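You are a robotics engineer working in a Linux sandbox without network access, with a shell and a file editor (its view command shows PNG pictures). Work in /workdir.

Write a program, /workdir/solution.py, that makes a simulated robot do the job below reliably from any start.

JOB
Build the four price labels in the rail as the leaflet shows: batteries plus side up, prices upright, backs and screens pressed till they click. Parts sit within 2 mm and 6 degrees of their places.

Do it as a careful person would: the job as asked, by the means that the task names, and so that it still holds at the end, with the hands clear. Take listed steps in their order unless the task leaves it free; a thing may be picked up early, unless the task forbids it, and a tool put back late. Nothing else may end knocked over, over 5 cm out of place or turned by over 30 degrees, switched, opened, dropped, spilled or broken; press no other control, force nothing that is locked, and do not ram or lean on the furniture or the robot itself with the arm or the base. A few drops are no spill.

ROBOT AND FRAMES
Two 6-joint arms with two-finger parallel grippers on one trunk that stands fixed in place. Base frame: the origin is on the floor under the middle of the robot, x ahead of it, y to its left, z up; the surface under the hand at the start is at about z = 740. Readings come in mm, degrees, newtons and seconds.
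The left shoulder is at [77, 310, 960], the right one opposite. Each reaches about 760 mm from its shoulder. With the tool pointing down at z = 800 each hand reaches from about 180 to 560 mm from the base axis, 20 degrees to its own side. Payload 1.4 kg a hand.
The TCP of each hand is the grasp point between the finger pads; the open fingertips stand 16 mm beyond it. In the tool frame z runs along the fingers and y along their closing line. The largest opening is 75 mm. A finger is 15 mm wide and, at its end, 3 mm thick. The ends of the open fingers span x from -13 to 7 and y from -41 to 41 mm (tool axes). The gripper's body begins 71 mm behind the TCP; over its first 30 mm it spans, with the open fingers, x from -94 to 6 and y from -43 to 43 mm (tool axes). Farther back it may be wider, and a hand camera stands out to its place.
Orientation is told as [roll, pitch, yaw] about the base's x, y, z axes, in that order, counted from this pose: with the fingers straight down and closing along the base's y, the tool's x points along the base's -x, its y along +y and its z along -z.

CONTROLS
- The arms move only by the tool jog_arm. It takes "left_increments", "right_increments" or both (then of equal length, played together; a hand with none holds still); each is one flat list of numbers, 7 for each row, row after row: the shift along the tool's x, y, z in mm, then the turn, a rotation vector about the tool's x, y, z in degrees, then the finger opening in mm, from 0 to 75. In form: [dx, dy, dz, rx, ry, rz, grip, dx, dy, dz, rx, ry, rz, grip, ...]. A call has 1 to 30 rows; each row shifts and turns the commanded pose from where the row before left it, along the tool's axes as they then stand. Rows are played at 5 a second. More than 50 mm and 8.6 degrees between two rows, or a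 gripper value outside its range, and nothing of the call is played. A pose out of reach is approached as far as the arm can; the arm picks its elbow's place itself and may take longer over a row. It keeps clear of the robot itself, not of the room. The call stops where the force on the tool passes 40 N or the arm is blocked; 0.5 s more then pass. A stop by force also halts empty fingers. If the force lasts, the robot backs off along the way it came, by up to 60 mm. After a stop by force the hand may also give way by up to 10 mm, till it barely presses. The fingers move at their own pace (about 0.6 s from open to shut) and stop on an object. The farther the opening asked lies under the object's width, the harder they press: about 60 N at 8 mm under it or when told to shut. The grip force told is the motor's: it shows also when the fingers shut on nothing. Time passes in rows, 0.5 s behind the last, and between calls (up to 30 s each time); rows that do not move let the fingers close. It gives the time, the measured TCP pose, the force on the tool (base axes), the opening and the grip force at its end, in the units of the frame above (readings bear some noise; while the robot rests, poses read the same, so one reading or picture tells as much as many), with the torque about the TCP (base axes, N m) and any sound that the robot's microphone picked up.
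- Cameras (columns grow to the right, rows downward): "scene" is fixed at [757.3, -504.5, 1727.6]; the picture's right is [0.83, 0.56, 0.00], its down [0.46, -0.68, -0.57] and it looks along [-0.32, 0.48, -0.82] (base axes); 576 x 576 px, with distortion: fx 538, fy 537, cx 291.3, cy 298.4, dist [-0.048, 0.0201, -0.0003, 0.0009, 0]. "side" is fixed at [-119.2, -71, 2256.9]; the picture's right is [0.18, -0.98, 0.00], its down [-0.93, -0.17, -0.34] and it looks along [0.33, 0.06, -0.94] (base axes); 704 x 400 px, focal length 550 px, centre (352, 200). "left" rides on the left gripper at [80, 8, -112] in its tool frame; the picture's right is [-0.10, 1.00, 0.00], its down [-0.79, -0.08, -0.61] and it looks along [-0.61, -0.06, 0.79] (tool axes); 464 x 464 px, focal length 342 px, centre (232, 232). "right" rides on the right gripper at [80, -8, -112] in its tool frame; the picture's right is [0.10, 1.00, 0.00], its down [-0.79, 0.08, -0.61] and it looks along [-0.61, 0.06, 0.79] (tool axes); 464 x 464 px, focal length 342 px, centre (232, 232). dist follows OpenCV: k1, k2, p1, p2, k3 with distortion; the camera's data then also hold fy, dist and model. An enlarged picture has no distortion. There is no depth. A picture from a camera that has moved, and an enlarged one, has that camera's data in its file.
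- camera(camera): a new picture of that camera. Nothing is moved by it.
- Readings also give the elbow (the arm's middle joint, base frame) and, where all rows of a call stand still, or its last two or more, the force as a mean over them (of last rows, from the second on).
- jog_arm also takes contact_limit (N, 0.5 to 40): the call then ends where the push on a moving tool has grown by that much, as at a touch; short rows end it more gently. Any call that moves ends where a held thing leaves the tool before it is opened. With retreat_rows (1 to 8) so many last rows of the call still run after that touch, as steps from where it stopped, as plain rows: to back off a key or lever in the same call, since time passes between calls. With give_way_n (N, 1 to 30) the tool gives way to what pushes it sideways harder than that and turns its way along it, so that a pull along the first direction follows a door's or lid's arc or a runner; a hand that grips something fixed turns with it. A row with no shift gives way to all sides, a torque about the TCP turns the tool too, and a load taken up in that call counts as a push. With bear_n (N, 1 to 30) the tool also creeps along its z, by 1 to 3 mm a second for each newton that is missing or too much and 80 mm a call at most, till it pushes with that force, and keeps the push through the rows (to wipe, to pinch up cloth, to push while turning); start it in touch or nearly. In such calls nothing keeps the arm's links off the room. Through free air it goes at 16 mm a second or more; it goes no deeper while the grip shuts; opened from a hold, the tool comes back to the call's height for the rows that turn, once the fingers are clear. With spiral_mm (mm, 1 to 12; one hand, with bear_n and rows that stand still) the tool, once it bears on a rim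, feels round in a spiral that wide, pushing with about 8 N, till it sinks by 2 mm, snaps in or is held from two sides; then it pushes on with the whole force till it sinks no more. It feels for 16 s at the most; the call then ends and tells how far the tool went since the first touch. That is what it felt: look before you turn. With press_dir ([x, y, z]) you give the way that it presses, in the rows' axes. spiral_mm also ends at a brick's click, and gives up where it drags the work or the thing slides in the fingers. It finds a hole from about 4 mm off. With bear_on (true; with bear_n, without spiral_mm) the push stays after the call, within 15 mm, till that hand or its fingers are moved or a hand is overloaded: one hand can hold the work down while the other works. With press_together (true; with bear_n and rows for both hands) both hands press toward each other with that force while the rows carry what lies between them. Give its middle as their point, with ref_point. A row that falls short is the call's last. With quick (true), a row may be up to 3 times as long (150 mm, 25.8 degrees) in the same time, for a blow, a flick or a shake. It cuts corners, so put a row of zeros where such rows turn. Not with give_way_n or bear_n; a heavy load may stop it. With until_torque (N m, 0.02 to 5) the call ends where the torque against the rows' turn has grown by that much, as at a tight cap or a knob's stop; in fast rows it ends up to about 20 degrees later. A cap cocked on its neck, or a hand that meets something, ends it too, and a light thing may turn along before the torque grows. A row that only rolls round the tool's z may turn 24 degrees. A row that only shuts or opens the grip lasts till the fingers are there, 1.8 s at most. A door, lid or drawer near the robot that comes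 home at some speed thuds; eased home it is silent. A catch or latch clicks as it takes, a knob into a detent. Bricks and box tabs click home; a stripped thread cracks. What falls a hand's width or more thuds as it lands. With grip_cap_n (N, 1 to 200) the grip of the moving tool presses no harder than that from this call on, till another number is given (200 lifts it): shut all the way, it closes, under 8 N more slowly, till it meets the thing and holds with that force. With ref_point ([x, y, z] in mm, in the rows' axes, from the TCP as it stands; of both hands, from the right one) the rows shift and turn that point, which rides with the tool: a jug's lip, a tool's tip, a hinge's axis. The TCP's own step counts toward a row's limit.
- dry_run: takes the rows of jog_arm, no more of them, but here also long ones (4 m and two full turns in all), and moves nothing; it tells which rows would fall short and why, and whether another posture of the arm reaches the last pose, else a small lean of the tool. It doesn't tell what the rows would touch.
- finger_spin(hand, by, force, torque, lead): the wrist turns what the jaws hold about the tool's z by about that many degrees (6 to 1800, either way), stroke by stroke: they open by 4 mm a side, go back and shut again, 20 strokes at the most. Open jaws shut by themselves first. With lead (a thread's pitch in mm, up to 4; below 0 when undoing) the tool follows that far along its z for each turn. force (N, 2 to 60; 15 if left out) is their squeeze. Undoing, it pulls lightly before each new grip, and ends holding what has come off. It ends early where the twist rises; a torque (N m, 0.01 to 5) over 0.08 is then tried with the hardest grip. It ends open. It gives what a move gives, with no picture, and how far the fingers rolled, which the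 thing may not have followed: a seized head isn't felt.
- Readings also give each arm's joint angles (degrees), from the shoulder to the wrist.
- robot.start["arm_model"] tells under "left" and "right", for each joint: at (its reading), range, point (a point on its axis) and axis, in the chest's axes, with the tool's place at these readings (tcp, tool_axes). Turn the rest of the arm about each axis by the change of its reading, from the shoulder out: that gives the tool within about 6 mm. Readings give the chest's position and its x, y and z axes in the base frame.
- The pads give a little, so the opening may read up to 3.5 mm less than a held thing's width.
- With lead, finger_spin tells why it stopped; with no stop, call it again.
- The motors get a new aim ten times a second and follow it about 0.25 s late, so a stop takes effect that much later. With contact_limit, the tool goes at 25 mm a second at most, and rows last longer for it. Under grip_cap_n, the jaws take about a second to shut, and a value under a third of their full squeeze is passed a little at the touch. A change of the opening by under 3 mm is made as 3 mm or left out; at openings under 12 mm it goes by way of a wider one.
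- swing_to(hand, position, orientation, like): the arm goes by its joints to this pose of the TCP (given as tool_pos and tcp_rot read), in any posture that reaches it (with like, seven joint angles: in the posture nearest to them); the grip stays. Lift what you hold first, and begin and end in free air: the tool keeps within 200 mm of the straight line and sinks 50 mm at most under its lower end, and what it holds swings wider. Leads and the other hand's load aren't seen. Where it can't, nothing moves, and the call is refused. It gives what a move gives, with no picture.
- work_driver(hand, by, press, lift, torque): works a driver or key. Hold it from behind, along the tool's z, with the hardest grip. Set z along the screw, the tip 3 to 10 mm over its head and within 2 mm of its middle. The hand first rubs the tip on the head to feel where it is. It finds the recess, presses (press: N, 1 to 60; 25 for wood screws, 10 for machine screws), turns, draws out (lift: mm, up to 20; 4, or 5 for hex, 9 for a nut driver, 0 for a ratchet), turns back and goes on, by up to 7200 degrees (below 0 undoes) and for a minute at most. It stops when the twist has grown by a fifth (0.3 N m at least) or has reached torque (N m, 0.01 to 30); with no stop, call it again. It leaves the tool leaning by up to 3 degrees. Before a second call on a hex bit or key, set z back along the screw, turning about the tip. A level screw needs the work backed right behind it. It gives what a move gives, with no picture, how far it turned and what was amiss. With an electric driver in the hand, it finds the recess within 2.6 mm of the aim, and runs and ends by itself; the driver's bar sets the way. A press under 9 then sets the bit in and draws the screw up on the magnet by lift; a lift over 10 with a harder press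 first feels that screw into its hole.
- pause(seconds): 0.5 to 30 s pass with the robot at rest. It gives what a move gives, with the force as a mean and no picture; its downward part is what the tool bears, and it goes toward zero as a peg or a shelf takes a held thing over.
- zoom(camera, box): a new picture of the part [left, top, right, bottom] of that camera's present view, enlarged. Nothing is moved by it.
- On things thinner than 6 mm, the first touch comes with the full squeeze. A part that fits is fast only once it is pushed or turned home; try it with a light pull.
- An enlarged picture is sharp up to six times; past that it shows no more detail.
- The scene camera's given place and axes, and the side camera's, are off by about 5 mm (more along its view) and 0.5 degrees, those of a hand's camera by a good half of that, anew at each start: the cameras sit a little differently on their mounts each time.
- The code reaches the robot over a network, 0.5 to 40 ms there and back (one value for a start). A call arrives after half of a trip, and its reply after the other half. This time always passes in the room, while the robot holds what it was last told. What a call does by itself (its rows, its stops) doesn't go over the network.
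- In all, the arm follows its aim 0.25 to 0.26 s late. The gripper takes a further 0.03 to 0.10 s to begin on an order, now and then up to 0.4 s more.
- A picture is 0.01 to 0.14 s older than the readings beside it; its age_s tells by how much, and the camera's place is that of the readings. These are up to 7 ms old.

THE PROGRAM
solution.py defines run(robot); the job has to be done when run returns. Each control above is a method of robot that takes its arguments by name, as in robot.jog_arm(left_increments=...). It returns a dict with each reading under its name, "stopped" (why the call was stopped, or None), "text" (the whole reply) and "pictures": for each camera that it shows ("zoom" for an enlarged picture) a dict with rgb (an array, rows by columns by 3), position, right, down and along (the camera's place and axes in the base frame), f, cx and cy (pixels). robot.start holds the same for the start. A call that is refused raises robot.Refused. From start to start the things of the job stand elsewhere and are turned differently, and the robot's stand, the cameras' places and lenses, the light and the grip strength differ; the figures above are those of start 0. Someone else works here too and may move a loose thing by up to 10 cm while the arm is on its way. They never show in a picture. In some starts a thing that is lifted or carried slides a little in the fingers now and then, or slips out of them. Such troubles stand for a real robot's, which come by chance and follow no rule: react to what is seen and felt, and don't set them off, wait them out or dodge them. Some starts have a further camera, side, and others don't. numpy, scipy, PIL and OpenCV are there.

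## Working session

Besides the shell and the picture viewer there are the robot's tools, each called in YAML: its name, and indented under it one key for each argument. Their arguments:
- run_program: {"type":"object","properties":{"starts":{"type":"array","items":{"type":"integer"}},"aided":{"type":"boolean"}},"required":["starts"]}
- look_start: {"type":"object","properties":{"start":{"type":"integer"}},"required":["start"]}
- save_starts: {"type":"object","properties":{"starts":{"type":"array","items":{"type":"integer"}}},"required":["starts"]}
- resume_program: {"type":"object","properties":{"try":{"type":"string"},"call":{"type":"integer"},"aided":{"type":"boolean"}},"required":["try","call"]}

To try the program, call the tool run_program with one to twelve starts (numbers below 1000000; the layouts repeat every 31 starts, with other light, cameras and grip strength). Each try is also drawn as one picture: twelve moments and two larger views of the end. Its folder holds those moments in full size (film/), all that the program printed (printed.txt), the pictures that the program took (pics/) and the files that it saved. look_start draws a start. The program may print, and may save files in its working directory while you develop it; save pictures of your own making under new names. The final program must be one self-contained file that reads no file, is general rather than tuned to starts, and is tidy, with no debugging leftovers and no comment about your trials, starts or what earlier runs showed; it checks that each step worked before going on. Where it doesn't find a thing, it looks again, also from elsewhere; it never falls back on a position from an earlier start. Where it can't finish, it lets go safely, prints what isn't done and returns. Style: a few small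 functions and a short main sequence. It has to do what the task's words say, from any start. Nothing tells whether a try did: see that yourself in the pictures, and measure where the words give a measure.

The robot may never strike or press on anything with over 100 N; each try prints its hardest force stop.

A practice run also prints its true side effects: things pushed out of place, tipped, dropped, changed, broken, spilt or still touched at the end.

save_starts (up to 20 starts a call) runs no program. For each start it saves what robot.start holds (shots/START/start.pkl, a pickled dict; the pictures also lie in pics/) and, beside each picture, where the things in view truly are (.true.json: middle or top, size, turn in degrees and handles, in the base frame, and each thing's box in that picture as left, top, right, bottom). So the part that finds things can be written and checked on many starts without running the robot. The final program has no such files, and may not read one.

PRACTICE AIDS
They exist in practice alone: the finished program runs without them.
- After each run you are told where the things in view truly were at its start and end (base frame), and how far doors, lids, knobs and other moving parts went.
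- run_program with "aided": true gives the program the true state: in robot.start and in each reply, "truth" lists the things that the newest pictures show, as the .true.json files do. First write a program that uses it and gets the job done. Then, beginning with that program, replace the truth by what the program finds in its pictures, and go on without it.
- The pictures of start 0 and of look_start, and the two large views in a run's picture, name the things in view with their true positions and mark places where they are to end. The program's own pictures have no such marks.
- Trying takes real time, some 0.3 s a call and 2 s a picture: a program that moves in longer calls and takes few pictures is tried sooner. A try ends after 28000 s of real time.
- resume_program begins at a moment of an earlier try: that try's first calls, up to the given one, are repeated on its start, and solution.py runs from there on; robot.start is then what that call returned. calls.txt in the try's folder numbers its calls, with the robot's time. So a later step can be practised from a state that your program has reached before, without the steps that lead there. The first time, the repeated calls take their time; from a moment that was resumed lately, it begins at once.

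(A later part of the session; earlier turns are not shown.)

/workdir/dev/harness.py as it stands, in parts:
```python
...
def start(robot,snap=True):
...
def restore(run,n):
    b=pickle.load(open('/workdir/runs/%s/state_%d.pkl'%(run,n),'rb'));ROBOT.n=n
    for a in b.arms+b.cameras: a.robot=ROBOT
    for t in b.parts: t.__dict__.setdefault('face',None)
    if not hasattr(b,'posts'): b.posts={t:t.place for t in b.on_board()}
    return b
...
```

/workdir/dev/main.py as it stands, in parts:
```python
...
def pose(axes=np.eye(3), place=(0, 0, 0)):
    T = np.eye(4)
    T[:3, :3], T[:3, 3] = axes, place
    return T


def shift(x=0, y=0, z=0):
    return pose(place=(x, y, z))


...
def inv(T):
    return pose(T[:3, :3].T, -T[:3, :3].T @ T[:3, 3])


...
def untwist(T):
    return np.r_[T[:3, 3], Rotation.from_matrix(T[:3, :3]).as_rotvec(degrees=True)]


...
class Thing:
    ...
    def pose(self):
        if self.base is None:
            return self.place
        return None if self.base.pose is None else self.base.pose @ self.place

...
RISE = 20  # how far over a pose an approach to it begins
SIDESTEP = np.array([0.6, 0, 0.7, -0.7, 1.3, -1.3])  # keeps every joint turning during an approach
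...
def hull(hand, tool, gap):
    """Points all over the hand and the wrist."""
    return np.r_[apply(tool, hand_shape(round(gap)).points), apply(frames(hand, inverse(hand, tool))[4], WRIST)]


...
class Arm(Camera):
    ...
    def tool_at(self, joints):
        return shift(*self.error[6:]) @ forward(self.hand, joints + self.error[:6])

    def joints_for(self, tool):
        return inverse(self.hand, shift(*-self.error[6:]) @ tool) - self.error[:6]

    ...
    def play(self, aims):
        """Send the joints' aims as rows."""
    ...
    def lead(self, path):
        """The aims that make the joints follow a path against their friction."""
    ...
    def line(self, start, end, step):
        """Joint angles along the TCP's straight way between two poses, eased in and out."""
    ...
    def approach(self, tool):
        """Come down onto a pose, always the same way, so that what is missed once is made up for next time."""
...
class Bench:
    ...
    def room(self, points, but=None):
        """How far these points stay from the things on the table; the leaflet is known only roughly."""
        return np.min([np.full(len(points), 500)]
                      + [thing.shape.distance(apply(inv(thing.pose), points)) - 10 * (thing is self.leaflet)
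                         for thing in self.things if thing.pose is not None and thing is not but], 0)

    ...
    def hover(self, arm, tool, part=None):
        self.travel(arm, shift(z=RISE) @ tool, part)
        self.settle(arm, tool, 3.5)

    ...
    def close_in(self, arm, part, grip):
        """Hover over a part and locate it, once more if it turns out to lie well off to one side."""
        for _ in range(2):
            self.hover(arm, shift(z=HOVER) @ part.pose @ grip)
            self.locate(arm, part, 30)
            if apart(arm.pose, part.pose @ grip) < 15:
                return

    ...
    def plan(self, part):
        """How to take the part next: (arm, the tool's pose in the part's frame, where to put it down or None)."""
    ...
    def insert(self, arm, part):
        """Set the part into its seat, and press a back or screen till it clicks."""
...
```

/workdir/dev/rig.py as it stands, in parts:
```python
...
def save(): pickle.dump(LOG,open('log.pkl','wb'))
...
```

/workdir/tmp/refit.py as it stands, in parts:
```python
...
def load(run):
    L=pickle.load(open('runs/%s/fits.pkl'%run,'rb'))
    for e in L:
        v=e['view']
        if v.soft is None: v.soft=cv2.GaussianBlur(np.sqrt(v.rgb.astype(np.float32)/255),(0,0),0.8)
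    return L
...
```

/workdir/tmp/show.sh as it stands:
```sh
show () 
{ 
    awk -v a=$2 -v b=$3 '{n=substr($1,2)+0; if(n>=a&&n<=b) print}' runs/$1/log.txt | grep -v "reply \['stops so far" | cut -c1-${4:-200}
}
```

run_program:
  starts: [206,207,208,209,210,211]
  aided: true

```text
start 206: the program ran to its end; ended at 752 s after 374 calls; force stops 0; side effects: none; picture: runs/058_start206/film.png
truly, at the start (base frame, mm): label rail middle [428.0, 73.0, 751.0], turned -92.0 degrees; coin battery middle [518.0, 79.0, 759.0], turned -92.0 degrees; coin battery middle [516.0, 19.0, 759.0], turned -92.0 degrees; coin battery middle [514.0, -41.0, 759.0], turned -92.0 degrees; coin battery middle [512.0, -101.0, 759.0], turned -92.0 degrees; green label back middle [267.0, 142.0, 751.0], turned -110.0 degrees; green label screen middle [254.0, -163.0, 746.0], turned -161.0 degrees; white label back middle [294.0, 365.0, 751.0], turned -175.0 degrees; white label screen middle [313.0, -246.0, 746.0], turned 19.0 degrees; red label back middle [655.0, 355.0, 751.0], turned -61.0 degrees; red label screen middle [527.0, -356.0, 746.0], turned 14.0 degrees; yellow label back middle [395.0, 370.0, 751.0], turned 117.0 degrees; yellow label screen middle [511.0, -266.0, 746.0], turned -30.0 degrees; battery board middle [515.0, -11.0, 748.0], turned -92.0 degrees; leaflet middle [732.0, 17.0, 873.0], turned -75.0 degrees
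truly, at the end (base frame, mm): label rail middle [428.0, 73.0, 751.0], turned -92.0 degrees; coin battery middle [433.0, 223.0, 774.0], turned 103.0 degrees; coin battery middle [430.0, 119.0, 774.0], turned -151.0 degrees; coin battery middle [425.0, 21.0, 774.0], turned -92.0 degrees; coin battery middle [423.0, -71.0, 774.0], turned -121.0 degrees; green label back middle [433.0, 223.0, 767.0], turned 87.0 degrees; green label screen middle [433.0, 223.0, 777.0], turned -93.0 degrees; white label back middle [429.0, 119.0, 767.0], turned 87.0 degrees; white label screen middle [429.0, 119.0, 777.0], turned -93.0 degrees; red label back middle [426.0, 21.0, 767.0], turned -93.0 degrees; red label screen middle [426.0, 21.0, 777.0], turned -93.0 degrees; yellow label back middle [423.0, -71.0, 767.0], turned 87.0 degrees; yellow label screen middle [423.0, -71.0, 777.0], turned -93.0 degrees; end cap middle [393.0, -657.0, 754.0], turned 0.0 degrees
78:drag | 97 pictures, 742 s

start 207: the program ran to its end; ended at 730 s after 361 calls; force stops 0; side effects: none; picture: runs/058_start207/film.png
truly, at the start (base frame, mm): label rail middle [421.0, -8.0, 751.0], turned -90.0 degrees; coin battery middle [503.0, 102.0, 759.0], turned -89.0 degrees; coin battery middle [504.0, 42.0, 759.0], turned -89.0 degrees; coin battery middle [505.0, -18.0, 759.0], turned -89.0 degrees; coin battery middle [506.0, -78.0, 759.0], turned -89.0 degrees; green label back middle [410.0, 363.0, 751.0], turned 62.0 degrees; green label screen middle [326.0, -215.0, 746.0], turned -130.0 degrees; white label back middle [296.0, 106.0, 751.0], turned -76.0 degrees; white label screen middle [619.0, -263.0, 746.0], turned -171.0 degrees; red label back middle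 [513.0, 274.0, 751.0], turned -144.0 degrees; red label screen middle [445.0, -424.0, 746.0], turned -14.0 degrees; yellow label back middle [413.0, 477.0, 751.0], turned 127.0 degrees; yellow label screen middle [614.0, -344.0, 746.0], turned 18.0 degrees; battery board middle [504.0, 12.0, 748.0], turned -89.0 degrees
truly, at the end (base frame, mm): label rail middle [421.0, -8.0, 751.0], turned -90.0 degrees; coin battery middle [421.0, 142.0, 774.0], turned -63.0 degrees; coin battery middle [421.0, 38.0, 774.0], turned 96.0 degrees; coin battery middle [421.0, -60.0, 774.0], turned 81.0 degrees; coin battery middle [421.0, -152.0, 774.0], turned -118.0 degrees; green label back middle [421.0, 142.0, 767.0], turned -91.0 degrees; green label screen middle [421.0, 142.0, 777.0], turned -91.0 degrees; white label back middle [421.0, 38.0, 767.0], turned -90.0 degrees; white label screen middle [421.0, 38.0, 777.0], turned -90.0 degrees; red label back middle [421.0, -60.0, 767.0], turned 90.0 degrees; red label screen middle [421.0, -60.0, 777.0], turned -90.0 degrees; yellow label back middle [421.0, -152.0, 767.0], turned 90.0 degrees; yellow label screen middle [421.0, -152.0, 777.0], turned -91.0 degrees
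290:review screen | 92 pictures, 727 s

start 208: the program ran to its end; ended at 659 s after 331 calls; force stops 0; side effects: none; picture: runs/058_start208/film.png
truly, at the start (base frame, mm): label rail middle [432.0, 69.0, 751.0], turned -90.0 degrees; coin battery middle [509.0, 182.0, 759.0], turned -90.0 degrees; coin battery middle [509.0, 122.0, 759.0], turned -90.0 degrees; coin battery middle [509.0, 62.0, 759.0], turned -90.0 degrees; coin battery middle [509.0, 2.0, 759.0], turned -90.0 degrees; green label back middle [472.0, 335.0, 751.0], turned 120.0 degrees; green label screen middle [465.0, -179.0, 746.0], turned -175.0 degrees; white label back middle [329.0, 412.0, 751.0], turned 79.0 degrees; white label screen middle [252.0, -241.0, 746.0], turned 75.0 degrees; red label back middle [481.0, 486.0, 751.0], turned 168.0 degrees; red label screen middle [303.0, -85.0, 746.0], turned -44.0 degrees; yellow label back middle [554.0, 561.0, 751.0], turned -18.0 degrees; yellow label screen middle [665.0, -269.0, 746.0], turned 152.0 degrees; battery board middle [509.0, 92.0, 748.0], turned -90.0 degrees; leaflet middle [719.0, 17.0, 873.0], turned -109.0 degrees
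truly, at the end (base frame, mm): label rail middle [432.0, 69.0, 751.0], turned -90.0 degrees; coin battery middle [431.0, 219.0, 774.0], turned -92.0 degrees; coin battery middle [432.0, 116.0, 774.0], turned -59.0 degrees; coin battery middle [433.0, 17.0, 774.0], turned -105.0 degrees; coin battery middle [433.0, -75.0, 774.0], turned -30.0 degrees; green label back middle [431.0, 219.0, 767.0], turned 90.0 degrees; green label screen middle [431.0, 219.0, 777.0], turned -90.0 degrees; white label back middle [432.0, 115.0, 767.0], turned -90.0 degrees; white label screen middle [432.0, 115.0, 777.0], turned -90.0 degrees; red label back middle [433.0, 17.0, 767.0], turned 90.0 degrees; red label screen middle [433.0, 17.0, 777.0], turned -90.0 degrees; yellow label back middle [434.0, -75.0, 767.0], turned -90.0 degrees; yellow label screen middle [434.0, -75.0, 777.0], turned -90.0 degrees; end cap middle [393.0, -607.0, 754.0], turned 0.0 degrees; battery board middle [506.0, 92.0, 748.0], turned -89.0 degrees
301:drag | 90 pictures, 689 s

start 209: the program ran to its end; ended at 724 s after 360 calls; force stops 0; side effects: none; picture: runs/058_start209/film.png
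truly, at the start (base frame, mm): label rail middle [422.0, 33.0, 751.0], turned -89.0 degrees; coin battery middle [509.0, 192.0, 759.0], turned -79.0 degrees; coin battery middle [521.0, 133.0, 759.0], turned -79.0 degrees; coin battery middle [533.0, 75.0, 759.0], turned -79.0 degrees; coin battery middle [544.0, 16.0, 759.0], turned -79.0 degrees; green label back middle [474.0, 355.0, 751.0], turned -156.0 degrees; green label screen middle [304.0, -358.0, 746.0], turned 180.0 degrees; white label back middle [260.0, 443.0, 751.0], turned 110.0 degrees; white label screen middle [526.0, -173.0, 746.0], turned 61.0 degrees; red label back middle [656.0, 317.0, 751.0], turned -149.0 degrees; red label screen middle [362.0, -235.0, 746.0], turned -158.0 degrees; yellow label back middle [302.0, 95.0, 751.0], turned 51.0 degrees; yellow label screen middle [633.0, -272.0, 746.0], turned 146.0 degrees; battery board middle [527.0, 104.0, 748.0], turned -79.0 degrees
truly, at the end (base frame, mm): label rail middle [422.0, 33.0, 751.0], turned -89.0 degrees; coin battery middle [417.0, 183.0, 774.0], turned -90.0 degrees; coin battery middle [420.0, 79.0, 774.0], turned 128.0 degrees; coin battery middle [423.0, -20.0, 774.0], turned -28.0 degrees; coin battery middle [425.0, -111.0, 774.0], turned -103.0 degrees; green label back middle [418.0, 182.0, 767.0], turned 91.0 degrees; green label screen middle [418.0, 182.0, 777.0], turned -89.0 degrees; white label back middle [420.0, 79.0, 767.0], turned -89.0 degrees; white label screen middle [420.0, 79.0, 777.0], turned -89.0 degrees; red label back middle [423.0, -19.0, 767.0], turned 91.0 degrees; red label screen middle [423.0, -19.0, 777.0], turned -89.0 degrees; yellow label back middle [425.0, -111.0, 767.0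], turned 91.0 degrees; yellow label screen middle [425.0, -111.0, 777.0], turned -89.0 degrees; battery board middle [524.0, 104.0, 748.0], turned -78.0 degrees; end cap middle [393.0, -657.0, 754.0], turned 0.0 degrees
78:drag; 328:review screen | 95 pictures, 736 s

start 210: the program ran to its end; ended at 225 s after 128 calls; force stops 0; side effects: none; picture: runs/058_start210/film.png
truly, at the start (base frame, mm): label rail middle [451.0, -102.0, 751.0], turned 98.0 degrees; coin battery middle [559.0, -17.0, 759.0], turned -87.0 degrees; coin battery middle [562.0, -77.0, 759.0], turned -87.0 degrees; coin battery middle [565.0, -137.0, 759.0], turned -87.0 degrees; coin battery middle [568.0, -197.0, 759.0], turned -87.0 degrees; green label back middle [534.0, 376.0, 751.0], turned -164.0 degrees; green label screen middle [258.0, -234.0, 746.0], turned 67.0 degrees; white label back middle [665.0, 223.0, 751.0], turned 15.0 degrees; white label screen middle [758.0, -382.0, 746.0], turned -2.0 degrees; red label back middle [374.0, 205.0, 751.0], turned -43.0 degrees; red label screen middle [440.0, -395.0, 746.0], turned -164.0 degrees; yellow label back middle [544.0, 194.0, 751.0], turned -158.0 degrees; yellow label screen middle [501.0, -528.0, 746.0], turned 29.0 degrees; battery board middle [563.0, -107.0, 748.0], turned -87.0 degrees
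truly, at the end (base frame, mm): label rail middle [451.0, -102.0, 751.0], turned 98.0 degrees; coin battery middle [559.0, -17.0, 759.0], turned -87.0 degrees; coin battery middle [562.0, -77.0, 759.0], turned -87.0 degrees; coin battery middle [565.0, -137.0, 759.0], turned -87.0 degrees; coin battery middle [568.0, -197.0, 759.0], turned -87.0 degrees; green label back middle [471.0, -250.0, 767.0], turned -83.0 degrees; green label screen middle [258.0, -234.0, 746.0], turned 67.0 degrees; white label back middle [457.0, -149.0, 770.0], turned -82.0 degrees; white label screen middle [758.0, -382.0, 746.0], turned -2.0 degrees; red label back middle [374.0, 205.0, 751.0], turned -43.0 degrees; red label screen middle [440.0, -395.0, 746.0], turned -164.0 degrees; yellow label back middle [544.0, 194.0, 751.0], turned -158.0 degrees; yellow label screen middle [501.0, -528.0, 746.0], turned 29.0 degrees; battery board middle [563.0, -107.0, 748.0], turned -87.0 degrees
108:left arm stopped in row 3 (left hand): arm was blocked; commanded pose; 128:white back is out of reach.; 128:white back is out of reach.; 128:white back is out of reach.; 128:white back is out of reach.; 128:white back is out of reach.; 128:Not built in: white back, red back, yellow back, green battery, white  | 57 pictures, 262 s

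start 211: the program ran to its end; ended at 831 s after 549 calls; force stops 0; side effects: none; picture: runs/058_start211/film.png
truly, at the start (base frame, mm): label rail middle [471.0, -8.0, 751.0], turned -90.0 degrees; coin battery middle [606.0, 71.0, 759.0], turned -95.0 degrees; coin battery middle [600.0, 11.0, 759.0], turned -95.0 degrees; coin battery middle [595.0, -49.0, 759.0], turned -95.0 degrees; coin battery middle [589.0, -109.0, 759.0], turned -95.0 degrees; green label back middle [547.0, 461.0, 751.0], turned 108.0 degrees; green label screen middle [516.0, -386.0, 746.0], turned 110.0 degrees; white label back middle [519.0, 299.0, 751.0], turned 73.0 degrees; white label screen middle [497.0, -489.0, 746.0], turned -108.0 degrees; red label back middle [296.0, 444.0, 751.0], turned 63.0 degrees; red label screen middle [299.0, -67.0, 746.0], turned 98.0 degrees; yellow label back middle [724.0, 360.0, 751.0], turned 118.0 degrees; yellow label screen middle [488.0, -282.0, 746.0], turned -133.0 degrees; battery board middle [598.0, -19.0, 748.0], turned -95.0 degrees
truly, at the end (base frame, mm): label rail middle [471.0, -8.0, 751.0], turned -90.0 degrees; coin battery middle [471.0, 142.0, 774.0], turned -165.0 degrees; coin battery middle [597.0, 33.0, 751.0], turned -116.0 degrees; coin battery middle [595.0, -49.0, 759.0], turned -95.0 degrees; coin battery middle [589.0, -109.0, 759.0], turned -95.0 degrees; green label back middle [471.0, 142.0, 767.0], turned -91.0 degrees; green label screen middle [516.0, -386.0, 746.0], turned 110.0 degrees; white label back middle [471.0, 38.0, 767.0], turned -91.0 degrees; white label screen middle [497.0, -489.0, 746.0], turned -108.0 degrees; red label back middle [471.0, -60.0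, 767.0], turned -90.0 degrees; red label screen middle [299.0, -67.0, 746.0], turned 98.0 degrees; yellow label back middle [471.0, -152.0, 767.0], turned -90.0 degrees; yellow label screen middle [488.0, -282.0, 746.0], turned -133.0 degrees
40:drag; 121:drag; 214:fingers missed white battery.; 291:white battery is not where it was expected.; 362:white battery is not where it was expected.; 434:white battery is not where it was expected.; 510:white battery is not where it was expected.; 545:drag; 548:white battery is not where it was expected.; 548:Not built in: white battery, red battery, yellow battery, green screen | 309 pictures, 876 s
```

```bash
cd /workdir; source tmp/show.sh; show 058_start210 55 130 180
```

```text
[56 100] am [ 2.2 -0.9 0.2 0.1 0.1 -0. ]
[57 100] sight green label's back 0.79 [ 0.5 0.3 0. -0.3 -0.3 -0.1] err [-0.2 0.3 0.2 0.5 0.3 0.9 4.4 -1.2 1.7]
[58 104] am [ 0.1 0.4 0.8 -0.1 -0.1 -0.2]
[59 105] grip 42.9
[60 105] held 0.78 [ 2.9 -0. 23.9 0.1 0.4 0. ] over seat [275.8 124.6 -15.1 0.2 -0.1 -67. ] true [281.1 128. -16. 113. 0. ]
[62 112] am [-1.1 -1.6 -0.6 -0.1 -0.3 -0.1]
[63 112] held 0.79 [ 3. 0. 23.9 0.1 0.5 -0. ] over seat [ 1.1 -1.5 21.7 0.1 -0.2 0.1] true [ 8.1 3.8 23. -180. 1. ]
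[63 112] sight rail 0.74 [-6.9 -4.9 -3.5 0.7 0.5 -0.2] err [-0.3 0.2 0.2 0.4 0.2 0.7 1.8 1.7 1.8]
[64 116] am [-0. -0.1 0.1 -0.1 0.1 -0. ]
[65 116] held same [ 3. 0. 23.9 0.1 0.5 -0. ] over seat [-0. -0. 9.9 0.1 0.1 0. ] true [ 0.7 0.8 10. 179. 0. ]
[65 116] sight rail 0.69 [-0.3 -0.2 -0.9 0.3 0.3 0.1] err [-0.2 0.1 0.2 0.2 0.1 0.8 0.8 0.8 1.8]
[66 119] push 3 off [-0.7 0.4 -3.5 0.2 -0.2 0.4] F [0.3, 0.7, 11.1]
[67 120] push 10 off [-1.3 1. -2.5 0.1 -0.5 0.4] F [-2.1, -0.5, 15.2]
[68 122] reply ['heard: snap']
[68 122] push 16 off [-1. 1.3 2.2 -0.2 -0.8 0.4] F [2.0, 2.0, 20.2]
[69 122] push 0 off [ 0.1 0.3 0.1 0.2 -0.5 0.5] F [-1.2, 1.4, 5.8]
[72 126] PLAN white label's back [ 662.8 230. 740. -165.3] true [([665.0, 223.0, 751.0], 15.0, 0)] ('left', 'tilt 30', None)
[75 139] am [ 1.5 0.1 0.7 -0.2 0.5 0.2]
[76 139] sight white label's back 0.71 [-3.6 18.2 0.4 0.1 -0.3 -0.6] err [ 0.4 0.2 -0.1 1.9 -2.1 0.9 8.9 -10.7 0.6]
[79 150] am [-2.5 0. -1.1 0.3 -0.4 -0.2]
[80 150] sight white label's back 0.72 [-3.2 1.2 3.3 0. 0.4 0.1] err [ 0.3 0.4 -0.1 1.8 -2.1 0.8 7.9 -9.3 1.3]
[81 153] am [ 7.7 2.1 6.7 -0.4 1. 0.2]
[82 156] am [ 2.6 -0. 1.7 0. 0.4 0.1]
[83 159] am [ 5. 1.7 3.3 -0.4 0.8 0.1]
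[84 160] grip 42.9
[85 160] held 0.73 [ 8.7 -0. 22.6 46.7 -0. 173.8] over seat [ 343. -256.8 -8.6 -1. -0.4 97.1] true [ 338.1 -257.1 -16. -83. 0. ]
[88 172] am [-3.4 1.3 -3.9 -0.6 -0.3 0.5]
[89 175] am [-5.3 1.4 -4.4 -0.4 -1. 0.1]
[90 177] am [-0.2 -0.5 -0.7 -0.1 0.1 0. ]
[91 177] held 0.66 [ 8.6 -0. 22.8 46.5 -0. 173.8] over seat [-0.1 0.7 21.6 -0.1 -0. 0.1] true [ 6.4 5.6 16. -180. 1. ]
[91 177] sight rail 0.69 [-7.2 -5.3 4.9 -0.6 0.5 -0.5] err [-0.3 0.4 0. 2.1 -2.5 0.1 8.9 -3.1 0.6]
[92 183] am [ 2. -2.5 3.6 1. 0.2 -0.7]
[93 186] am [ 0.2 1.5 1.6 -0.2 0. 0.4]
[94 189] am [-2.3 1. -3.9 -0.3 -0.1 0.2]
[95 189] held same [ 8.6 -0. 22.8 46.5 -0. 173.8] over seat [-0.1 -1.2 14.5 -0.4 0.1 -0. ] true [ -0.5 -0.5 14. 179. 1. ]
[95 189] sight rail 0.68 [ 0.4 -0.5 0.2 0.4 -0.1 0. ] err [-0.3 0.4 0. 2.1 -2.7 0.1 8.6 -3.8 0.1]
[96 192] am [ 2.5 -0.4 4.2 0.1 0. -0.2]
[97 195] am [ 1.1 -0.7 0.1 0.1 0. 0. ]
[98 195] held same [ 8.6 -0. 22.8 46.5 -0. 173.8] over seat [ 1. 0.7 9.4 0.1 -0. -0.1] true [ 0.6 0.3 9. 179. 0. ]
[98 195] sight rail 0.64 [-0.4 -0.2 0.3 -0.1 0.1 -0. ] err [-0.4 0.4 0. 2.2 -2.8 0.2 8.7 -4.1 -0.4]
[99 199] am [ 0.7 0.5 2. 0.1 0.3 -0.1]
[100 202] am [ 1.2 -0.3 0.6 0.1 -0.1 -0.2]
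[101 202] held same [ 8.6 -0. 22.8 46.5 -0. 173.8] over seat [0.7 0.4 8.9 0.2 0.1 0.1] true [ 0.6 0.3 9. 179. 0. ]
[101 202] sight rail 0.65 [-0.4 -0.2 0.3 0. 0.1 0. ] err [-0.4 0.4 0. 2.2 -2.8 0.2 8.8 -4.4 -0.8]
[102 205] push 3 off [-3.1 0.1 -2.6 -0.6 -0.2 0.4] F [3.8, -3.7, 6.7]
[103 206] push 10 off [-1.1 -0.2 -0.7 -0.5 0.1 0.4] F [3.5, -3.0, 12.6]
[104 207] push 16 off [ 1.3 -2. 0.7 -0.2 0.6 0.2] F [-1.9, 2.9, 17.8]
[105 209] reply stopped in row 3 (left hand): the arm was blocked; the commanded pose is now the measured one []
[108 212] !! Mishap: the left arm stopped in row 3 (left hand): the arm was blocked; the commanded pose is now the measured one.
[108 212] scan scene ["white label's back"]
[112 212] scan side ["white label's back"]
[115 219] scan scene ["white label's back"]
[117 219] scan side ["white label's back"]
[118 219] scan left ["white label's back"]
[122 223] scan scene ["white label's back"]
[125 223] scan side ["white label's back"]
[126 223] scan right ["white label's back"]
[128 223] found white label's back 0.63 [669.3 -63.8 739.7 94.4] true [([457.0, -149.0, 770.0], -82.0, 3)]
[128 223] PLAN white label's back [669.3 -63.8 740. 94.4] true [([457.0, -149.0, 770.0], -82.0, 3)] None
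[128 223] !! Mishap: the white label's back is out of reach.
[128 223] PLAN white label's back [669.3 -63.8 740. 94.4] true [([457.0, -149.0, 770.0], -82.0, 3)] None
[128 223] !! Mishap: the white label's back is out of reach.
[128 223] PLAN white label's back [669.3 -63.8 740. 94.4] true [([457.0, -149.0, 770.0], -82.0, 3)] None
[128 223] !! Mishap: the white label's back is out of reach.
[128 223] PLAN white label's back [669.3 -63.8 740. 94.4] true [([457.0, -149.0, 770.0], -82.0, 3)] None
[128 223] !! Mishap: the white label's back is out of reach.
[128 223] PLAN white label's back [669.3 -63.8 740. 94.4] true [([457.0, -149.0, 770.0], -82.0, 3)] None
[128 223] !! Mishap: the white label's back is out of reach.
[128 223] !! Not built in: white label's back, red label's back, yellow label's back, green label's battery, white label's battery, red label's battery, yellow label's battery, gre
```

```bash
cd /workdir; source tmp/show.sh; show 058_start211 196 300 190 | grep -v "scan" | head -90
```

```text
[196 414] sight rail 0.69 [-2.5 1.5 1.6 0.1 -0. 0.1] err [ 0. -0.1 0.1 0.3 -1.5 -1.9 3.6 -2.2 0.4]
[196 414] plus 0.57
[196 414] inspect 0.4 due 0 [-0.4 -0.2 -0. 0. 0. 0. ] true [ 0. 0. 0. -75. 0.]
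[196 414] PLAN white label's battery [604.5 10.7 756.9 -51. ] true [([471.0, 142.0, 774.0], -165.0, 0), ([600.0, 11.0, 759.0], -95.0, 0), ([595.0, -49.0, 759.0], -95.0, 0), ([589.0, -109.0, 
[199 437] am [ 2.5 0.2 0.9 -0.1 0.2 -0.3]
[200 437] sight board 0.79 [ 0.9 0.5 -0.4 0.3 0.1 -0. ] err [ 0. -0.2 0. 0.3 -1.5 -1.9 3.8 -1.9 0.3]
[200 437] plus 0.57
[200 437] on base white label's battery 0.82 [ 0.2 -0. -0. -0. 0. 0. ]
[201 440] am [ 0.4 0.4 -0.9 -0.1 0.2 0. ]
[202 440] sight board 0.77 [ 1.6 0.6 0.7 0.6 -0.3 -0.4] err [ 0.1 -0.1 0. 0.4 -1.5 -2. 4. -1.9 0.5]
[202 440] plus 0.54
[202 440] on base white label's battery 0.82 [ 0.5 0.1 -0. -0. 0. -0. ]
[203 444] am [ 2.1 0.4 0.7 -0.1 0.2 -0.2]
[204 446] am [-2.5 0.5 0.2 0. -0.2 -0.1]
[205 449] am [ 1.7 -1.5 0.3 0.4 0.4 0.1]
[206 449] sight board 0.80 [ 0.5 0.4 -0.9 0.1 -0.1 -0.1] err [ 0. -0.2 0. 0.5 -1.5 -2. 4.3 -1.7 0.3]
[206 449] plus 0.52
[206 449] on base white label's battery 0.82 [ 0.4 0. -0. -0. 0. 0. ]
[207 453] am [-1.4 -0.2 0.1 0.1 -0.2 0.1]
[208 455] am [-1.4 0.8 -0.9 -0.3 -0.2 0.2]
[209 458] am [ 3.8 -1.4 2.3 0.2 0.4 -0.1]
[210 458] sight board 0.80 [ 0.6 1.6 0.6 0.5 -0.2 -0.2] err [ 0. -0.2 0. 0.6 -1.5 -2.1 4.5 -1.5 0.5]
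[210 458] plus 0.50
[210 458] on base white label's battery 0.82 [ 0.6 -0.1 -0. -0. 0. 0. ]
[211 461] am [-2.1 0.6 -1.1 -0.3 -0.3 -0.1]
[212 464] am [ 3.9 -1.3 2.5 0.3 0.6 0.1]
[213 467] am [-4.2 0.3 -1.9 -0.2 -0.5 0.1]
[214 469] grip 0.0
[214 469] !! Mishap: the fingers missed the white label's battery.
[233 479] review white label's battery
[235 487] am [-1.1 0.9 -0.9 -0.4 -0.2 0.3]
[236 487] sight rail 0.70 [ 0.1 -2.5 -0.6 -1.2 0.5 -0.3] err [ 0. -0.1 0.1 0.1 -1.6 -2.1 3.6 -1.4 1.2]
[236 487] inspect inf due 0 False true [-104. 0. 0. -75. 0.]
[288 531] PLAN white label's battery [ 606.7 7.7 756.7 -156.6] true [([471.0, 142.0, 774.0], -165.0, 0), ([597.0, 33.0, 751.0], -116.0, 0), ([595.0, -49.0, 759.0], -95.0, 0), ([589.0, -109.0
[290 550] am [ 0.7 -0.8 -0.6 0.1 0.3 -0.1]
[291 550] sight board 0.70 [-2.6 -1.6 1.7 -0.2 1.3 1.3] err [-0.2 0.1 0.1 1.6 1.6 3.2 7.5 2.5 0.9]
[291 550] !! Mishap: the white label's battery is not where it was expected.
```

```bash
cd /workdir; grep "^\[196 " runs/058_start211/log.txt | tail -1 | cut -c200-400; sed -n 200,214p runs/058_start211/calls.txt | cut -c1-300; ls runs/058_start211/pics | sed -n 50,75p; ls runs/058_start210/pics | tail -8; grep -h "leaflet" runs/058_start210/log.txt | cut -c1-200 | head
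```

```text
95.0, 0)] ('left', 'tilt 40', None)
200 436.8 s zoom
201 440.4 s jog_arm
202 440.5 s zoom
203 443.9 s jog_arm
204 446.5 s jog_arm
205 449.0 s jog_arm
206 449.1 s zoom
207 452.6 s jog_arm
208 455.1 s jog_arm
209 457.7 s jog_arm
210 457.7 s zoom
211 461.4 s jog_arm
212 464.4 s jog_arm
213 467.1 s jog_arm
214 468.6 s jog_arm
034_zoom.png
035_side.json
035_side.png
036_left.json
036_left.png
037_zoom.json
037_zoom.png
041_zoom.json
041_zoom.png
046_zoom.json
046_zoom.png
052_zoom.json
052_zoom.png
058_scene.json
058_scene.png
059_side.json
059_side.png
060_zoom.json
060_zoom.png
064_zoom.json
064_zoom.png
068_zoom.json
068_zoom.png
071_zoom.json
071_zoom.png
077_zoom.json
149_zoom.json
149_zoom.png
150_side.json
150_side.png
151_right.json
151_right.png
152_zoom.json
152_zoom.png
[14 15] scan scene ['rail', 'board', 'leaflet', "green label's back"]
```

View /workdir/runs/058_start210/film.png

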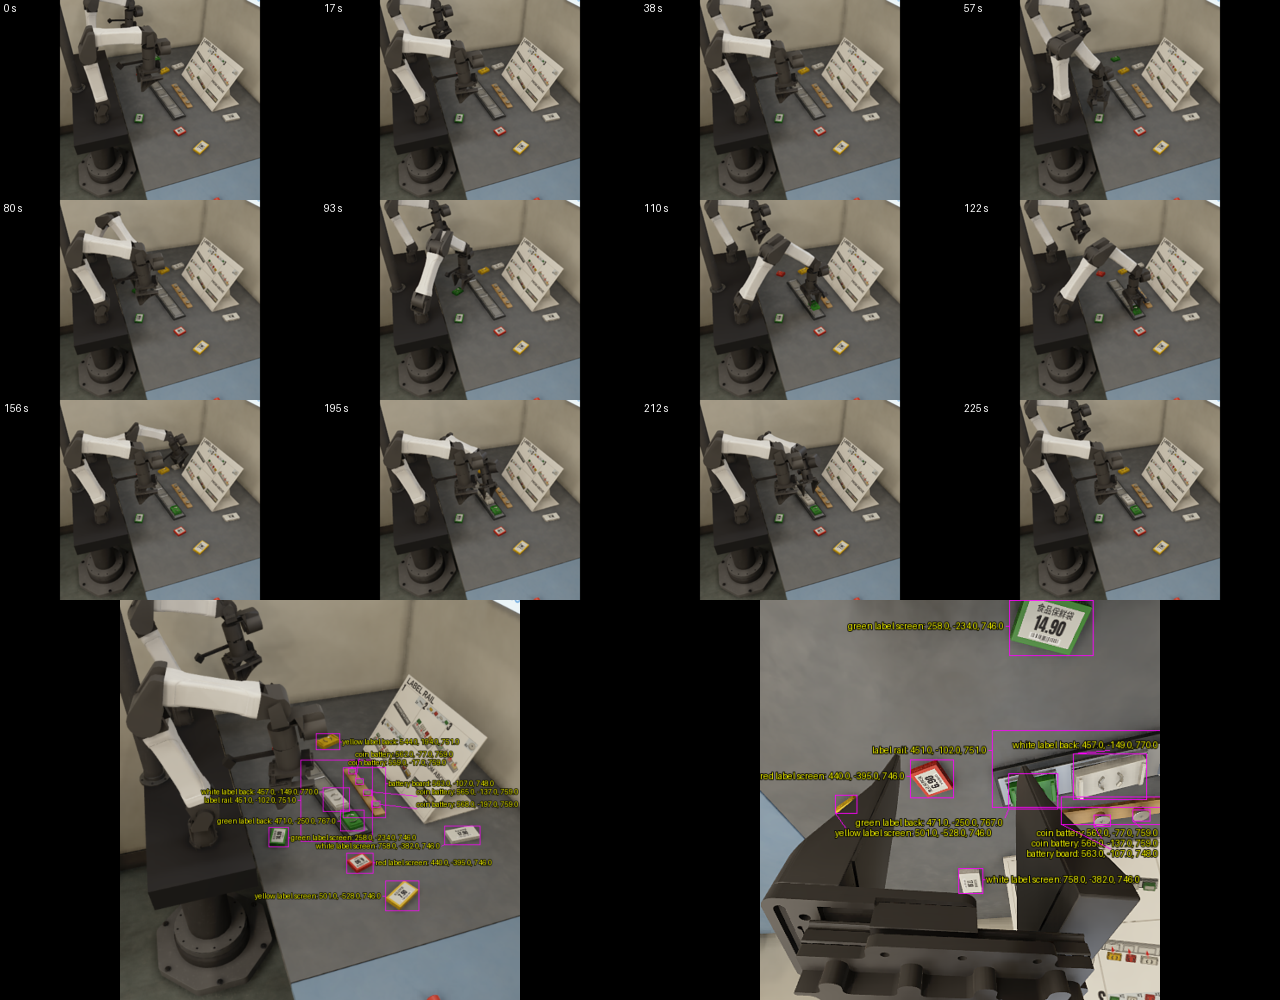

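```bash
cd /workdir; cat > solution.py <<'PY'
import sys; sys.path.insert(0,'/workdir/dev')
import harness
from harness import *
def run(robot):
    robot=harness.start(robot,False);b=restore('058_start211',196);part=[p for p in b.parts if p in b.things][0]
    arm,grip,spot=b.plan(part);arm.gap=42
    tool=shift(z=25)@part.pose@grip;b.hover(arm,tool)
    np.set_printoptions(precision=2)
    end=arm.joints_for(tool);start=arm.joints_for(shift(z=RISE)@tool)
    print('joints',end,'start-end',start-end,'sag',arm.sag)
    for k in range(8):
        arm.approach(tool);print('learn',arm.joints-end,untwist(inv(tool)@arm.pose)[:3],arm.sag)
    sag=arm.sag.copy()
    for k in range(6):
        arm.sag=sag.copy();arm.approach(tool);print('fixed',arm.joints-end,untwist(inv(tool)@arm.pose)[:3])
PY
```

```text
(no output)
```

resume_program:
  try: "058_start211"
  call: 196
  aided: true

```text
start 211: the program ran to its end; ended at 472 s after 17 calls; force stops 0; side effects: none; picture: runs/059_start211/film.png
truly, at the start (base frame, mm): label rail middle [471.0, -8.0, 751.0], turned -90.0 degrees; coin battery middle [606.0, 71.0, 759.0], turned -95.0 degrees; coin battery middle [600.0, 11.0, 759.0], turned -95.0 degrees; coin battery middle [595.0, -49.0, 759.0], turned -95.0 degrees; coin battery middle [589.0, -109.0, 759.0], turned -95.0 degrees; green label back middle [547.0, 461.0, 751.0], turned 108.0 degrees; green label screen middle [516.0, -386.0, 746.0], turned 110.0 degrees; white label back middle [519.0, 299.0, 751.0], turned 73.0 degrees; white label screen middle [497.0, -489.0, 746.0], turned -108.0 degrees; red label back middle [296.0, 444.0, 751.0], turned 63.0 degrees; red label screen middle [299.0, -67.0, 746.0], turned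 98.0 degrees; yellow label back middle [724.0, 360.0, 751.0], turned 118.0 degrees; yellow label screen middle [488.0, -282.0, 746.0], turned -133.0 degrees; battery board middle [598.0, -19.0, 748.0], turned -95.0 degrees
truly, at the end (base frame, mm): label rail middle [471.0, -8.0, 751.0], turned -90.0 degrees; coin battery middle [471.0, 142.0, 774.0], turned -165.0 degrees; coin battery middle [600.0, 11.0, 759.0], turned -95.0 degrees; coin battery middle [595.0, -49.0, 759.0], turned -95.0 degrees; coin battery middle [589.0, -109.0, 759.0], turned -95.0 degrees; green label back middle [471.0, 142.0, 767.0], turned -91.0 degrees; green label screen middle [516.0, -386.0, 746.0], turned 110.0 degrees; white label back middle [471.0, 38.0, 767.0], turned -91.0 degrees; white label screen middle [497.0, -489.0, 746.0], turned -108.0 degrees; red label back middle [471.0, -60.0, 767.0], turned -90.0 degrees; red label screen middle [299.0, -67.0, 746.0], turned 98.0 degrees; yellow label back middle [471.0, -152.0, 767.0], turned -90.0 degrees; yellow label screen middle [488.0, -282.0, 746.0], turned -133.0 degrees; battery board middle [598.0, -19.0, 748.0], turned -95.0 degrees; leaflet middle [768.0, 17.0, 873.0], turned -84.0 degrees
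joints [-24.66  61.74  59.12  21.45  18.2   22.63] start-end [ 0.   -1.64 -1.51  3.16  0.    0.  ] sag [-0.16 -0.08 -0.01 -0.34 -0.01 -0.04]
learn [-0.   -0.18  0.33 -0.12 -0.08  0.12] [ 0.55 -0.05 -0.45] [-0.16  0.05 -0.24 -0.26  0.05 -0.13]
learn [-0.02  0.29 -0.3   0.12  0.09  0.13] [ 0.56 -0.29  1.26] [-0.14 -0.15 -0.04 -0.34 -0.01 -0.21]
learn [-0.02  0.39 -0.93  0.41  0.05 -0.1 ] [-2.12  0.52  0.52] [-0.13 -0.43  0.62 -0.63 -0.05 -0.15]
learn [-0.01 -0.09  0.22 -0.13 -0.18 -0.12] [ 0.47  0.12 -0.12] [-0.12 -0.36  0.47 -0.54  0.07 -0.06]
learn [-0.05  0.14 -0.51  0.42 -0.04 -0.06] [-1.08 -0.12 -0.24] [-0.09 -0.46  0.82 -0.83  0.1  -0.02]
learn [-0.04 -0.25  0.67 -0.23  0.01 -0.01] [ 1.81 -1.27 -0.08] [-0.06 -0.28  0.35 -0.68  0.1  -0.01]
learn [-0.03  0.14 -0.1  -0.05  0.06  0.01] [ 0.04 -0.35  0.78] [-0.04 -0.38  0.43 -0.64  0.05 -0.01]
learn [-0.04 -0.09  0.14  0.03 -0.23  0.11] [ 0.52  0.11 -0.3 ] [-0.01 -0.31  0.33 -0.67  0.21 -0.09]
fixed [-0.    0.16 -0.42 -0.03  0.23 -0.14] [-2.06  0.01  0.36]
fixed [-0.05  0.16 -0.71  0.52  0.02  0.06] [-2.13  0.03 -0.52]
fixed [-0.01  0.31 -0.99  0.59  0.15  0.14] [-2.65  0.44 -0.2 ]
fixed [-0.03  0.   -0.23 -0.02  0.05 -0.07] [-1.94  0.03 -0.28]
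fixed [ 0.    0.22 -0.6   0.32  0.22  0.24] [-1.6   0.16  0.09]
fixed [ 0.06  0.31 -0.85  0.64  0.05 -0.04] [-1.1   0.88 -0.22]
```

View /workdir/runs/058_start210/pics/152_zoom.png

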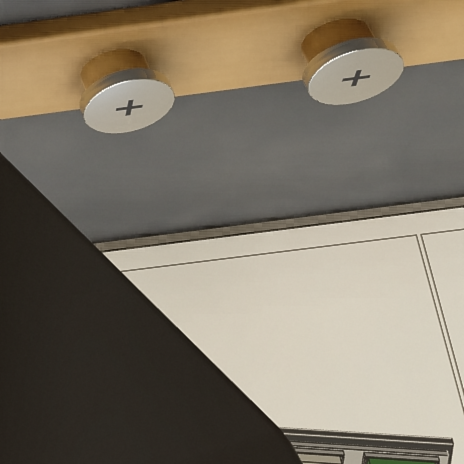

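```bash
cd /workdir; cat > solution.py <<'PY'
import sys; sys.path.insert(0,'/workdir/dev')
import harness
from harness import *
def run(robot):
    robot=harness.start(robot,False);b=restore('058_start211',196);part=[p for p in b.parts if p in b.things][0]
    arm,grip,spot=b.plan(part);arm.gap=42
    tool=shift(z=25)@part.pose@grip;b.hover(arm,tool)
    np.set_printoptions(precision=2)
    end=arm.joints_for(tool);rng=np.random.default_rng(0);out=[]
    sag=np.array([-0.05,-0.3,0.35,-0.6,0.1,-0.05])
    for k in range(50):
        d=rng.normal(0,0.2,6)*(k>=12)
        arm.sag=sag+d;arm.approach(tool)
        out.append(np.r_[d,arm.joints-end,untwist(inv(tool)@arm.pose),arm.reply['left_joint angles']])
    np.save('/workdir/tmp/app.npy',np.array(out));print(end)
PY
```

```text
(no output)
```

resume_program:
  try: "058_start211"
  call: 196
  aided: true

```text
start 211: the program ran to its end; ended at 557 s after 53 calls; force stops 0; side effects: none; picture: runs/060_start211/film.png
truly, at the start (base frame, mm): label rail middle [471.0, -8.0, 751.0], turned -90.0 degrees; coin battery middle [606.0, 71.0, 759.0], turned -95.0 degrees; coin battery middle [600.0, 11.0, 759.0], turned -95.0 degrees; coin battery middle [595.0, -49.0, 759.0], turned -95.0 degrees; coin battery middle [589.0, -109.0, 759.0], turned -95.0 degrees; green label back middle [547.0, 461.0, 751.0], turned 108.0 degrees; green label screen middle [516.0, -386.0, 746.0], turned 110.0 degrees; white label back middle [519.0, 299.0, 751.0], turned 73.0 degrees; white label screen middle [497.0, -489.0, 746.0], turned -108.0 degrees; red label back middle [296.0, 444.0, 751.0], turned 63.0 degrees; red label screen middle [299.0, -67.0, 746.0], turned 98.0 degrees; yellow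 label back middle [724.0, 360.0, 751.0], turned 118.0 degrees; yellow label screen middle [488.0, -282.0, 746.0], turned -133.0 degrees; battery board middle [598.0, -19.0, 748.0], turned -95.0 degrees
truly, at the end (base frame, mm): label rail middle [471.0, -8.0, 751.0], turned -90.0 degrees; coin battery middle [471.0, 142.0, 774.0], turned -165.0 degrees; coin battery middle [600.0, 11.0, 759.0], turned -95.0 degrees; coin battery middle [595.0, -49.0, 759.0], turned -95.0 degrees; coin battery middle [589.0, -109.0, 759.0], turned -95.0 degrees; green label back middle [471.0, 142.0, 767.0], turned -91.0 degrees; green label screen middle [516.0, -386.0, 746.0], turned 110.0 degrees; white label back middle [471.0, 38.0, 767.0], turned -91.0 degrees; white label screen middle [497.0, -489.0, 746.0], turned -108.0 degrees; red label back middle [471.0, -60.0, 767.0], turned -90.0 degrees; red label screen middle [299.0, -67.0, 746.0], turned 98.0 degrees; yellow label back middle [471.0, -152.0, 767.0], turned -90.0 degrees; yellow label screen middle [488.0, -282.0, 746.0], turned -133.0 degrees; battery board middle [598.0, -19.0, 748.0], turned -95.0 degrees; leaflet middle [768.0, 17.0, 873.0], turned -84.0 degrees
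[-24.66  61.74  59.12  21.45  18.2   22.63]
```

```bash
cd /workdir; python - <<'E'
import numpy as np
np.set_printoptions(precision=2,suppress=True,linewidth=200)
A=np.load('tmp/app.npy');d,j,c,r=A[:,:6],A[:,6:12],A[:,12:18],A[:,18:]
q=r[:,[0,1,3,4,5,6]]*[-1,1,1,1,-1,-1];q-=q.mean(0)
print(np.c_[j,c[:,:3],q][:12])
for k in range(6):
    X=np.c_[d[12:,k],np.ones(38)];co=np.linalg.lstsq(X,q[12:,k],rcond=None)[0];print(k,co,'res',np.std(q[12:,k]-X@co),'res1',np.std(q[12:,k]-d[12:,k]), 'inv-read',np.std(j[:,k]-q[:,k]))
X=np.c_[d[12:],np.ones(38)];co=np.linalg.lstsq(X,q[12:],rcond=None)[0];print(co);print(np.std(q[12:]-X@co,0))
co=np.linalg.lstsq(X,c[12:,:3],rcond=None)[0];print(co);print(np.std(c[12:,:3]-X@co,0))
E
```

```text
[[ 0.07 -0.3   0.43 -0.25  0.07  0.04 -0.23  0.33 -1.08  0.07 -0.96  2.24 -1.51  0.11 -0.3 ]
 [ 0.1   0.16  0.08  0.15  0.21  0.23  2.64 -0.07  0.8   0.07 -0.56  1.94 -1.11  0.31 -0.1 ]
 [ 0.07  0.3  -1.08  0.65  0.07  0.27 -2.81  1.63 -0.71  0.07 -0.46  0.84 -0.71  0.21  0.  ]
 [ 0.06  0.18 -0.45  0.34 -0.01  0.1  -0.32  0.9  -0.09  0.07 -0.66  1.54 -1.11  0.11 -0.2 ]
 [ 0.08  0.47 -1.36  0.98  0.06  0.2  -2.1   1.52 -0.41  0.07 -0.26  0.54 -0.51  0.11 -0.1 ]
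 [ 0.07  0.16 -0.97  0.87 -0.01  0.11 -2.22  1.24 -1.49  0.07 -0.56  0.84 -0.51  0.11 -0.1 ]
 [ 0.03  0.12 -0.23  0.02 -0.11 -0.12 -0.37  0.85  0.21  0.07 -0.56  1.44 -1.21  0.11 -0.3 ]
 [ 0.06  0.49 -1.22  0.88  0.18  0.13 -1.47  0.86  0.11  0.07 -0.26  0.74 -0.51  0.31 -0.1 ]
 [ 0.05  0.29 -0.86  0.42  0.03 -0.13 -2.12  1.11 -0.13  0.07 -0.36  0.74 -0.81  0.11 -0.4 ]
 [ 0.05  0.55 -1.54  1.06  0.01  0.24 -2.49  1.57 -0.22  0.07 -0.16  0.24 -0.31  0.11  0.  ]
 [ 0.01  0.59 -1.61  1.03 -0.16  0.12 -2.81  1.81 -0.08  0.07 -0.06  0.14 -0.31  0.01 -0.1 ]
 [ 0.05  0.7  -1.97  1.4   0.16  0.34 -3.2   1.41 -0.26  0.07  0.04 -0.16  0.09  0.21  0.1 ]]
0 [ 0.62 -0.01] res 0.07646959785971075 res1 0.10753754629639861 inv-read 0.029641161012480276
1 [1.18 0.06] res 0.22234196734194356 res1 0.2254670920599817 inv-read 0.04762436339549132
2 [ 1.15 -0.23] res 0.47620114703351407 res1 0.47720097664463823 inv-read 0.09953964796410633
3 [1.23 0.27] res 0.4094836770663865 res1 0.4125538263987469 inv-read 0.08016861167834219
4 [0.93 0.01] res 0.17269481243935939 res1 0.17327056238606833 inv-read 0.051542188768532705
5 [1.13 0.02] res 0.11954853437472238 res1 0.12188772403390538 inv-read 0.04570524501503112
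[[ 0.61 -0.01  0.03 -0.13 -0.22 -0.09]
 [ 0.03  1.18 -0.61  0.36 -0.04  0.12]
 [ 0.12  0.09  1.16 -0.16  0.4   0.08]
 [-0.07 -0.06 -0.03  1.22 -0.12 -0.  ]
 [-0.09 -0.03 -0.04 -0.12  0.78 -0.14]
 [-0.1  -0.   -0.02 -0.11  0.26  1.17]
 [-0.02  0.06 -0.19  0.23  0.02  0.01]]
[0.07 0.22 0.46 0.4  0.14 0.11]
[[ 1.74  6.95 -1.72]
 [ 6.43 -0.68  5.79]
 [ 8.67 -2.05  2.41]
 [ 3.68 -2.17 -1.08]
 [-1.6  -2.79  0.51]
 [-1.7  -0.3   0.12]
 [-2.29  1.27  0.05]]
[0.95 0.77 0.69]
```

```bash
cd /workdir; cat > solution.py <<'PY'
import sys; sys.path.insert(0,'/workdir/dev')
import harness
from harness import *
def run(robot):
    robot=harness.start(robot,False);b=restore('058_start211',196);part=[p for p in b.parts if p in b.things][0]
    arm,grip,spot=b.plan(part);arm.gap=42
    tool=shift(z=25)@part.pose@grip;b.hover(arm,tool)
    np.set_printoptions(precision=2)
    def app(shares,side=1):
        self=arm
        start, end = self.joints_for(shift(z=RISE) @ tool), self.joints_for(tool)
        start += side*SIDESTEP * (-1 if start[2] < end[2] else 1) ** np.array([0, 0, 1, 1, 0, 0])
        self.goal = self.joints
        self.play(self.lead(self.line(self.pose, self.tool_at(start), 20) + [start+s*(end-start) for s in shares]))
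        return np.r_[self.joints-end,untwist(inv(tool)@arm.pose)[:3]]
    L=list(np.linspace(0,1,6))
    for name,sh in (('base',L),('zero2',L+[1,1]),('ease',[0,.25,.5,.7,.85,.95,1]),('slow',list(np.linspace(0,1,12))),('fast',[0,.5,1])):
        for k in range(2): arm.approach(tool)
        A=np.array([app(sh) for k in range(12)]);t=np.c_[np.arange(12),np.ones(12)];co=np.linalg.lstsq(t,A,rcond=None)[0]
        print(name,'drift',co[0],'noise',np.std(A-t@co,0))
PY
```

```text
(no output)
```

resume_program:
  try: "058_start211"
  call: 196
  aided: true

```text
start 211: the program ran to its end; ended at 625 s after 73 calls; force stops 0; side effects: none; picture: runs/061_start211/film.png
truly, at the start (base frame, mm): label rail middle [471.0, -8.0, 751.0], turned -90.0 degrees; coin battery middle [606.0, 71.0, 759.0], turned -95.0 degrees; coin battery middle [600.0, 11.0, 759.0], turned -95.0 degrees; coin battery middle [595.0, -49.0, 759.0], turned -95.0 degrees; coin battery middle [589.0, -109.0, 759.0], turned -95.0 degrees; green label back middle [547.0, 461.0, 751.0], turned 108.0 degrees; green label screen middle [516.0, -386.0, 746.0], turned 110.0 degrees; white label back middle [519.0, 299.0, 751.0], turned 73.0 degrees; white label screen middle [497.0, -489.0, 746.0], turned -108.0 degrees; red label back middle [296.0, 444.0, 751.0], turned 63.0 degrees; red label screen middle [299.0, -67.0, 746.0], turned 98.0 degrees; yellow label back middle [724.0, 360.0, 751.0], turned 118.0 degrees; yellow label screen middle [488.0, -282.0, 746.0], turned -133.0 degrees; battery board middle [598.0, -19.0, 748.0], turned -95.0 degrees
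truly, at the end (base frame, mm): label rail middle [471.0, -8.0, 751.0], turned -90.0 degrees; coin battery middle [471.0, 142.0, 774.0], turned -165.0 degrees; coin battery middle [600.0, 11.0, 759.0], turned -95.0 degrees; coin battery middle [595.0, -49.0, 759.0], turned -95.0 degrees; coin battery middle [589.0, -109.0, 759.0], turned -95.0 degrees; green label back middle [471.0, 142.0, 767.0], turned -91.0 degrees; green label screen middle [516.0, -386.0, 746.0], turned 110.0 degrees; white label back middle [471.0, 38.0, 767.0], turned -91.0 degrees; white label screen middle [497.0, -489.0, 746.0], turned -108.0 degrees; red label back middle [471.0, -60.0, 767.0], turned -90.0 degrees; red label screen middle [299.0, -67.0, 746.0], turned 98.0 degrees; yellow label back middle [471.0, -152.0, 767.0], turned -90.0 degrees; yellow label screen middle [488.0, -282.0, 746.0], turned -133.0 degrees; battery board middle [598.0, -19.0, 748.0], turned -95.0 degrees; leaflet middle [768.0, 17.0, 873.0], turned -84.0 degrees
base drift [ 0.    0.02 -0.05  0.03 -0.    0.01 -0.01  0.05  0.03] noise [0.02 0.15 0.26 0.2  0.1  0.12 0.89 0.29 0.56]
zero2 drift [-0.01 -0.02  0.03 -0.    0.    0.01 -0.02 -0.14 -0.06] noise [0.01 0.18 0.33 0.21 0.11 0.13 0.92 0.33 0.64]
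ease drift [ 0.    0.    0.05 -0.05 -0.01 -0.01  0.21  0.03  0.13] noise [0.03 0.14 0.29 0.21 0.15 0.1  0.83 0.36 0.42]
slow drift [-0.01  0.06 -0.21  0.18 -0.    0.01 -0.37  0.06 -0.1 ] noise [0.02 0.11 0.23 0.23 0.11 0.05 1.04 0.36 0.43]
fast drift [-0.    0.02 -0.09  0.09 -0.02 -0.02 -0.16  0.02 -0.08] noise [0.02 0.22 0.39 0.28 0.13 0.1  1.02 0.37 0.7 ]
```

```bash
cd /workdir; cat > solution.py <<'PY'
import sys; sys.path.insert(0,'/workdir/dev')
import harness
from harness import *
def run(robot):
    robot=harness.start(robot,False);b=restore('058_start211',196);part=[p for p in b.parts if p in b.things][0]
    arm,grip,spot=b.plan(part);arm.gap=42.5;grip=shift(z=-2)@grip
    b.close_in(arm,part,grip)
    tool=part.pose@grip
    np.set_printoptions(precision=2)
    end=arm.joints_for(tool);print(end,arm.joints_for(shift(z=RISE)@tool)-end,b.room(hull(arm.hand,tool,42),part).min())
    for k in range(12):
        arm.approach(tool);print(arm.joints-end,untwist(inv(tool)@arm.pose)[:3],arm.sag[1:4],arm.reply['left_contact_force'])
    for side in (0,-1,-2):
        M.SIDESTEP[1]=side;A=[]
        for k in range(16):
            arm.approach(tool);A.append(np.r_[arm.joints-end,untwist(inv(tool)@arm.pose)[:3]])
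        print(side,np.sqrt(np.mean(np.square(A[2:]),0)),arm.sag)
PY
```

```text
(no output)
```

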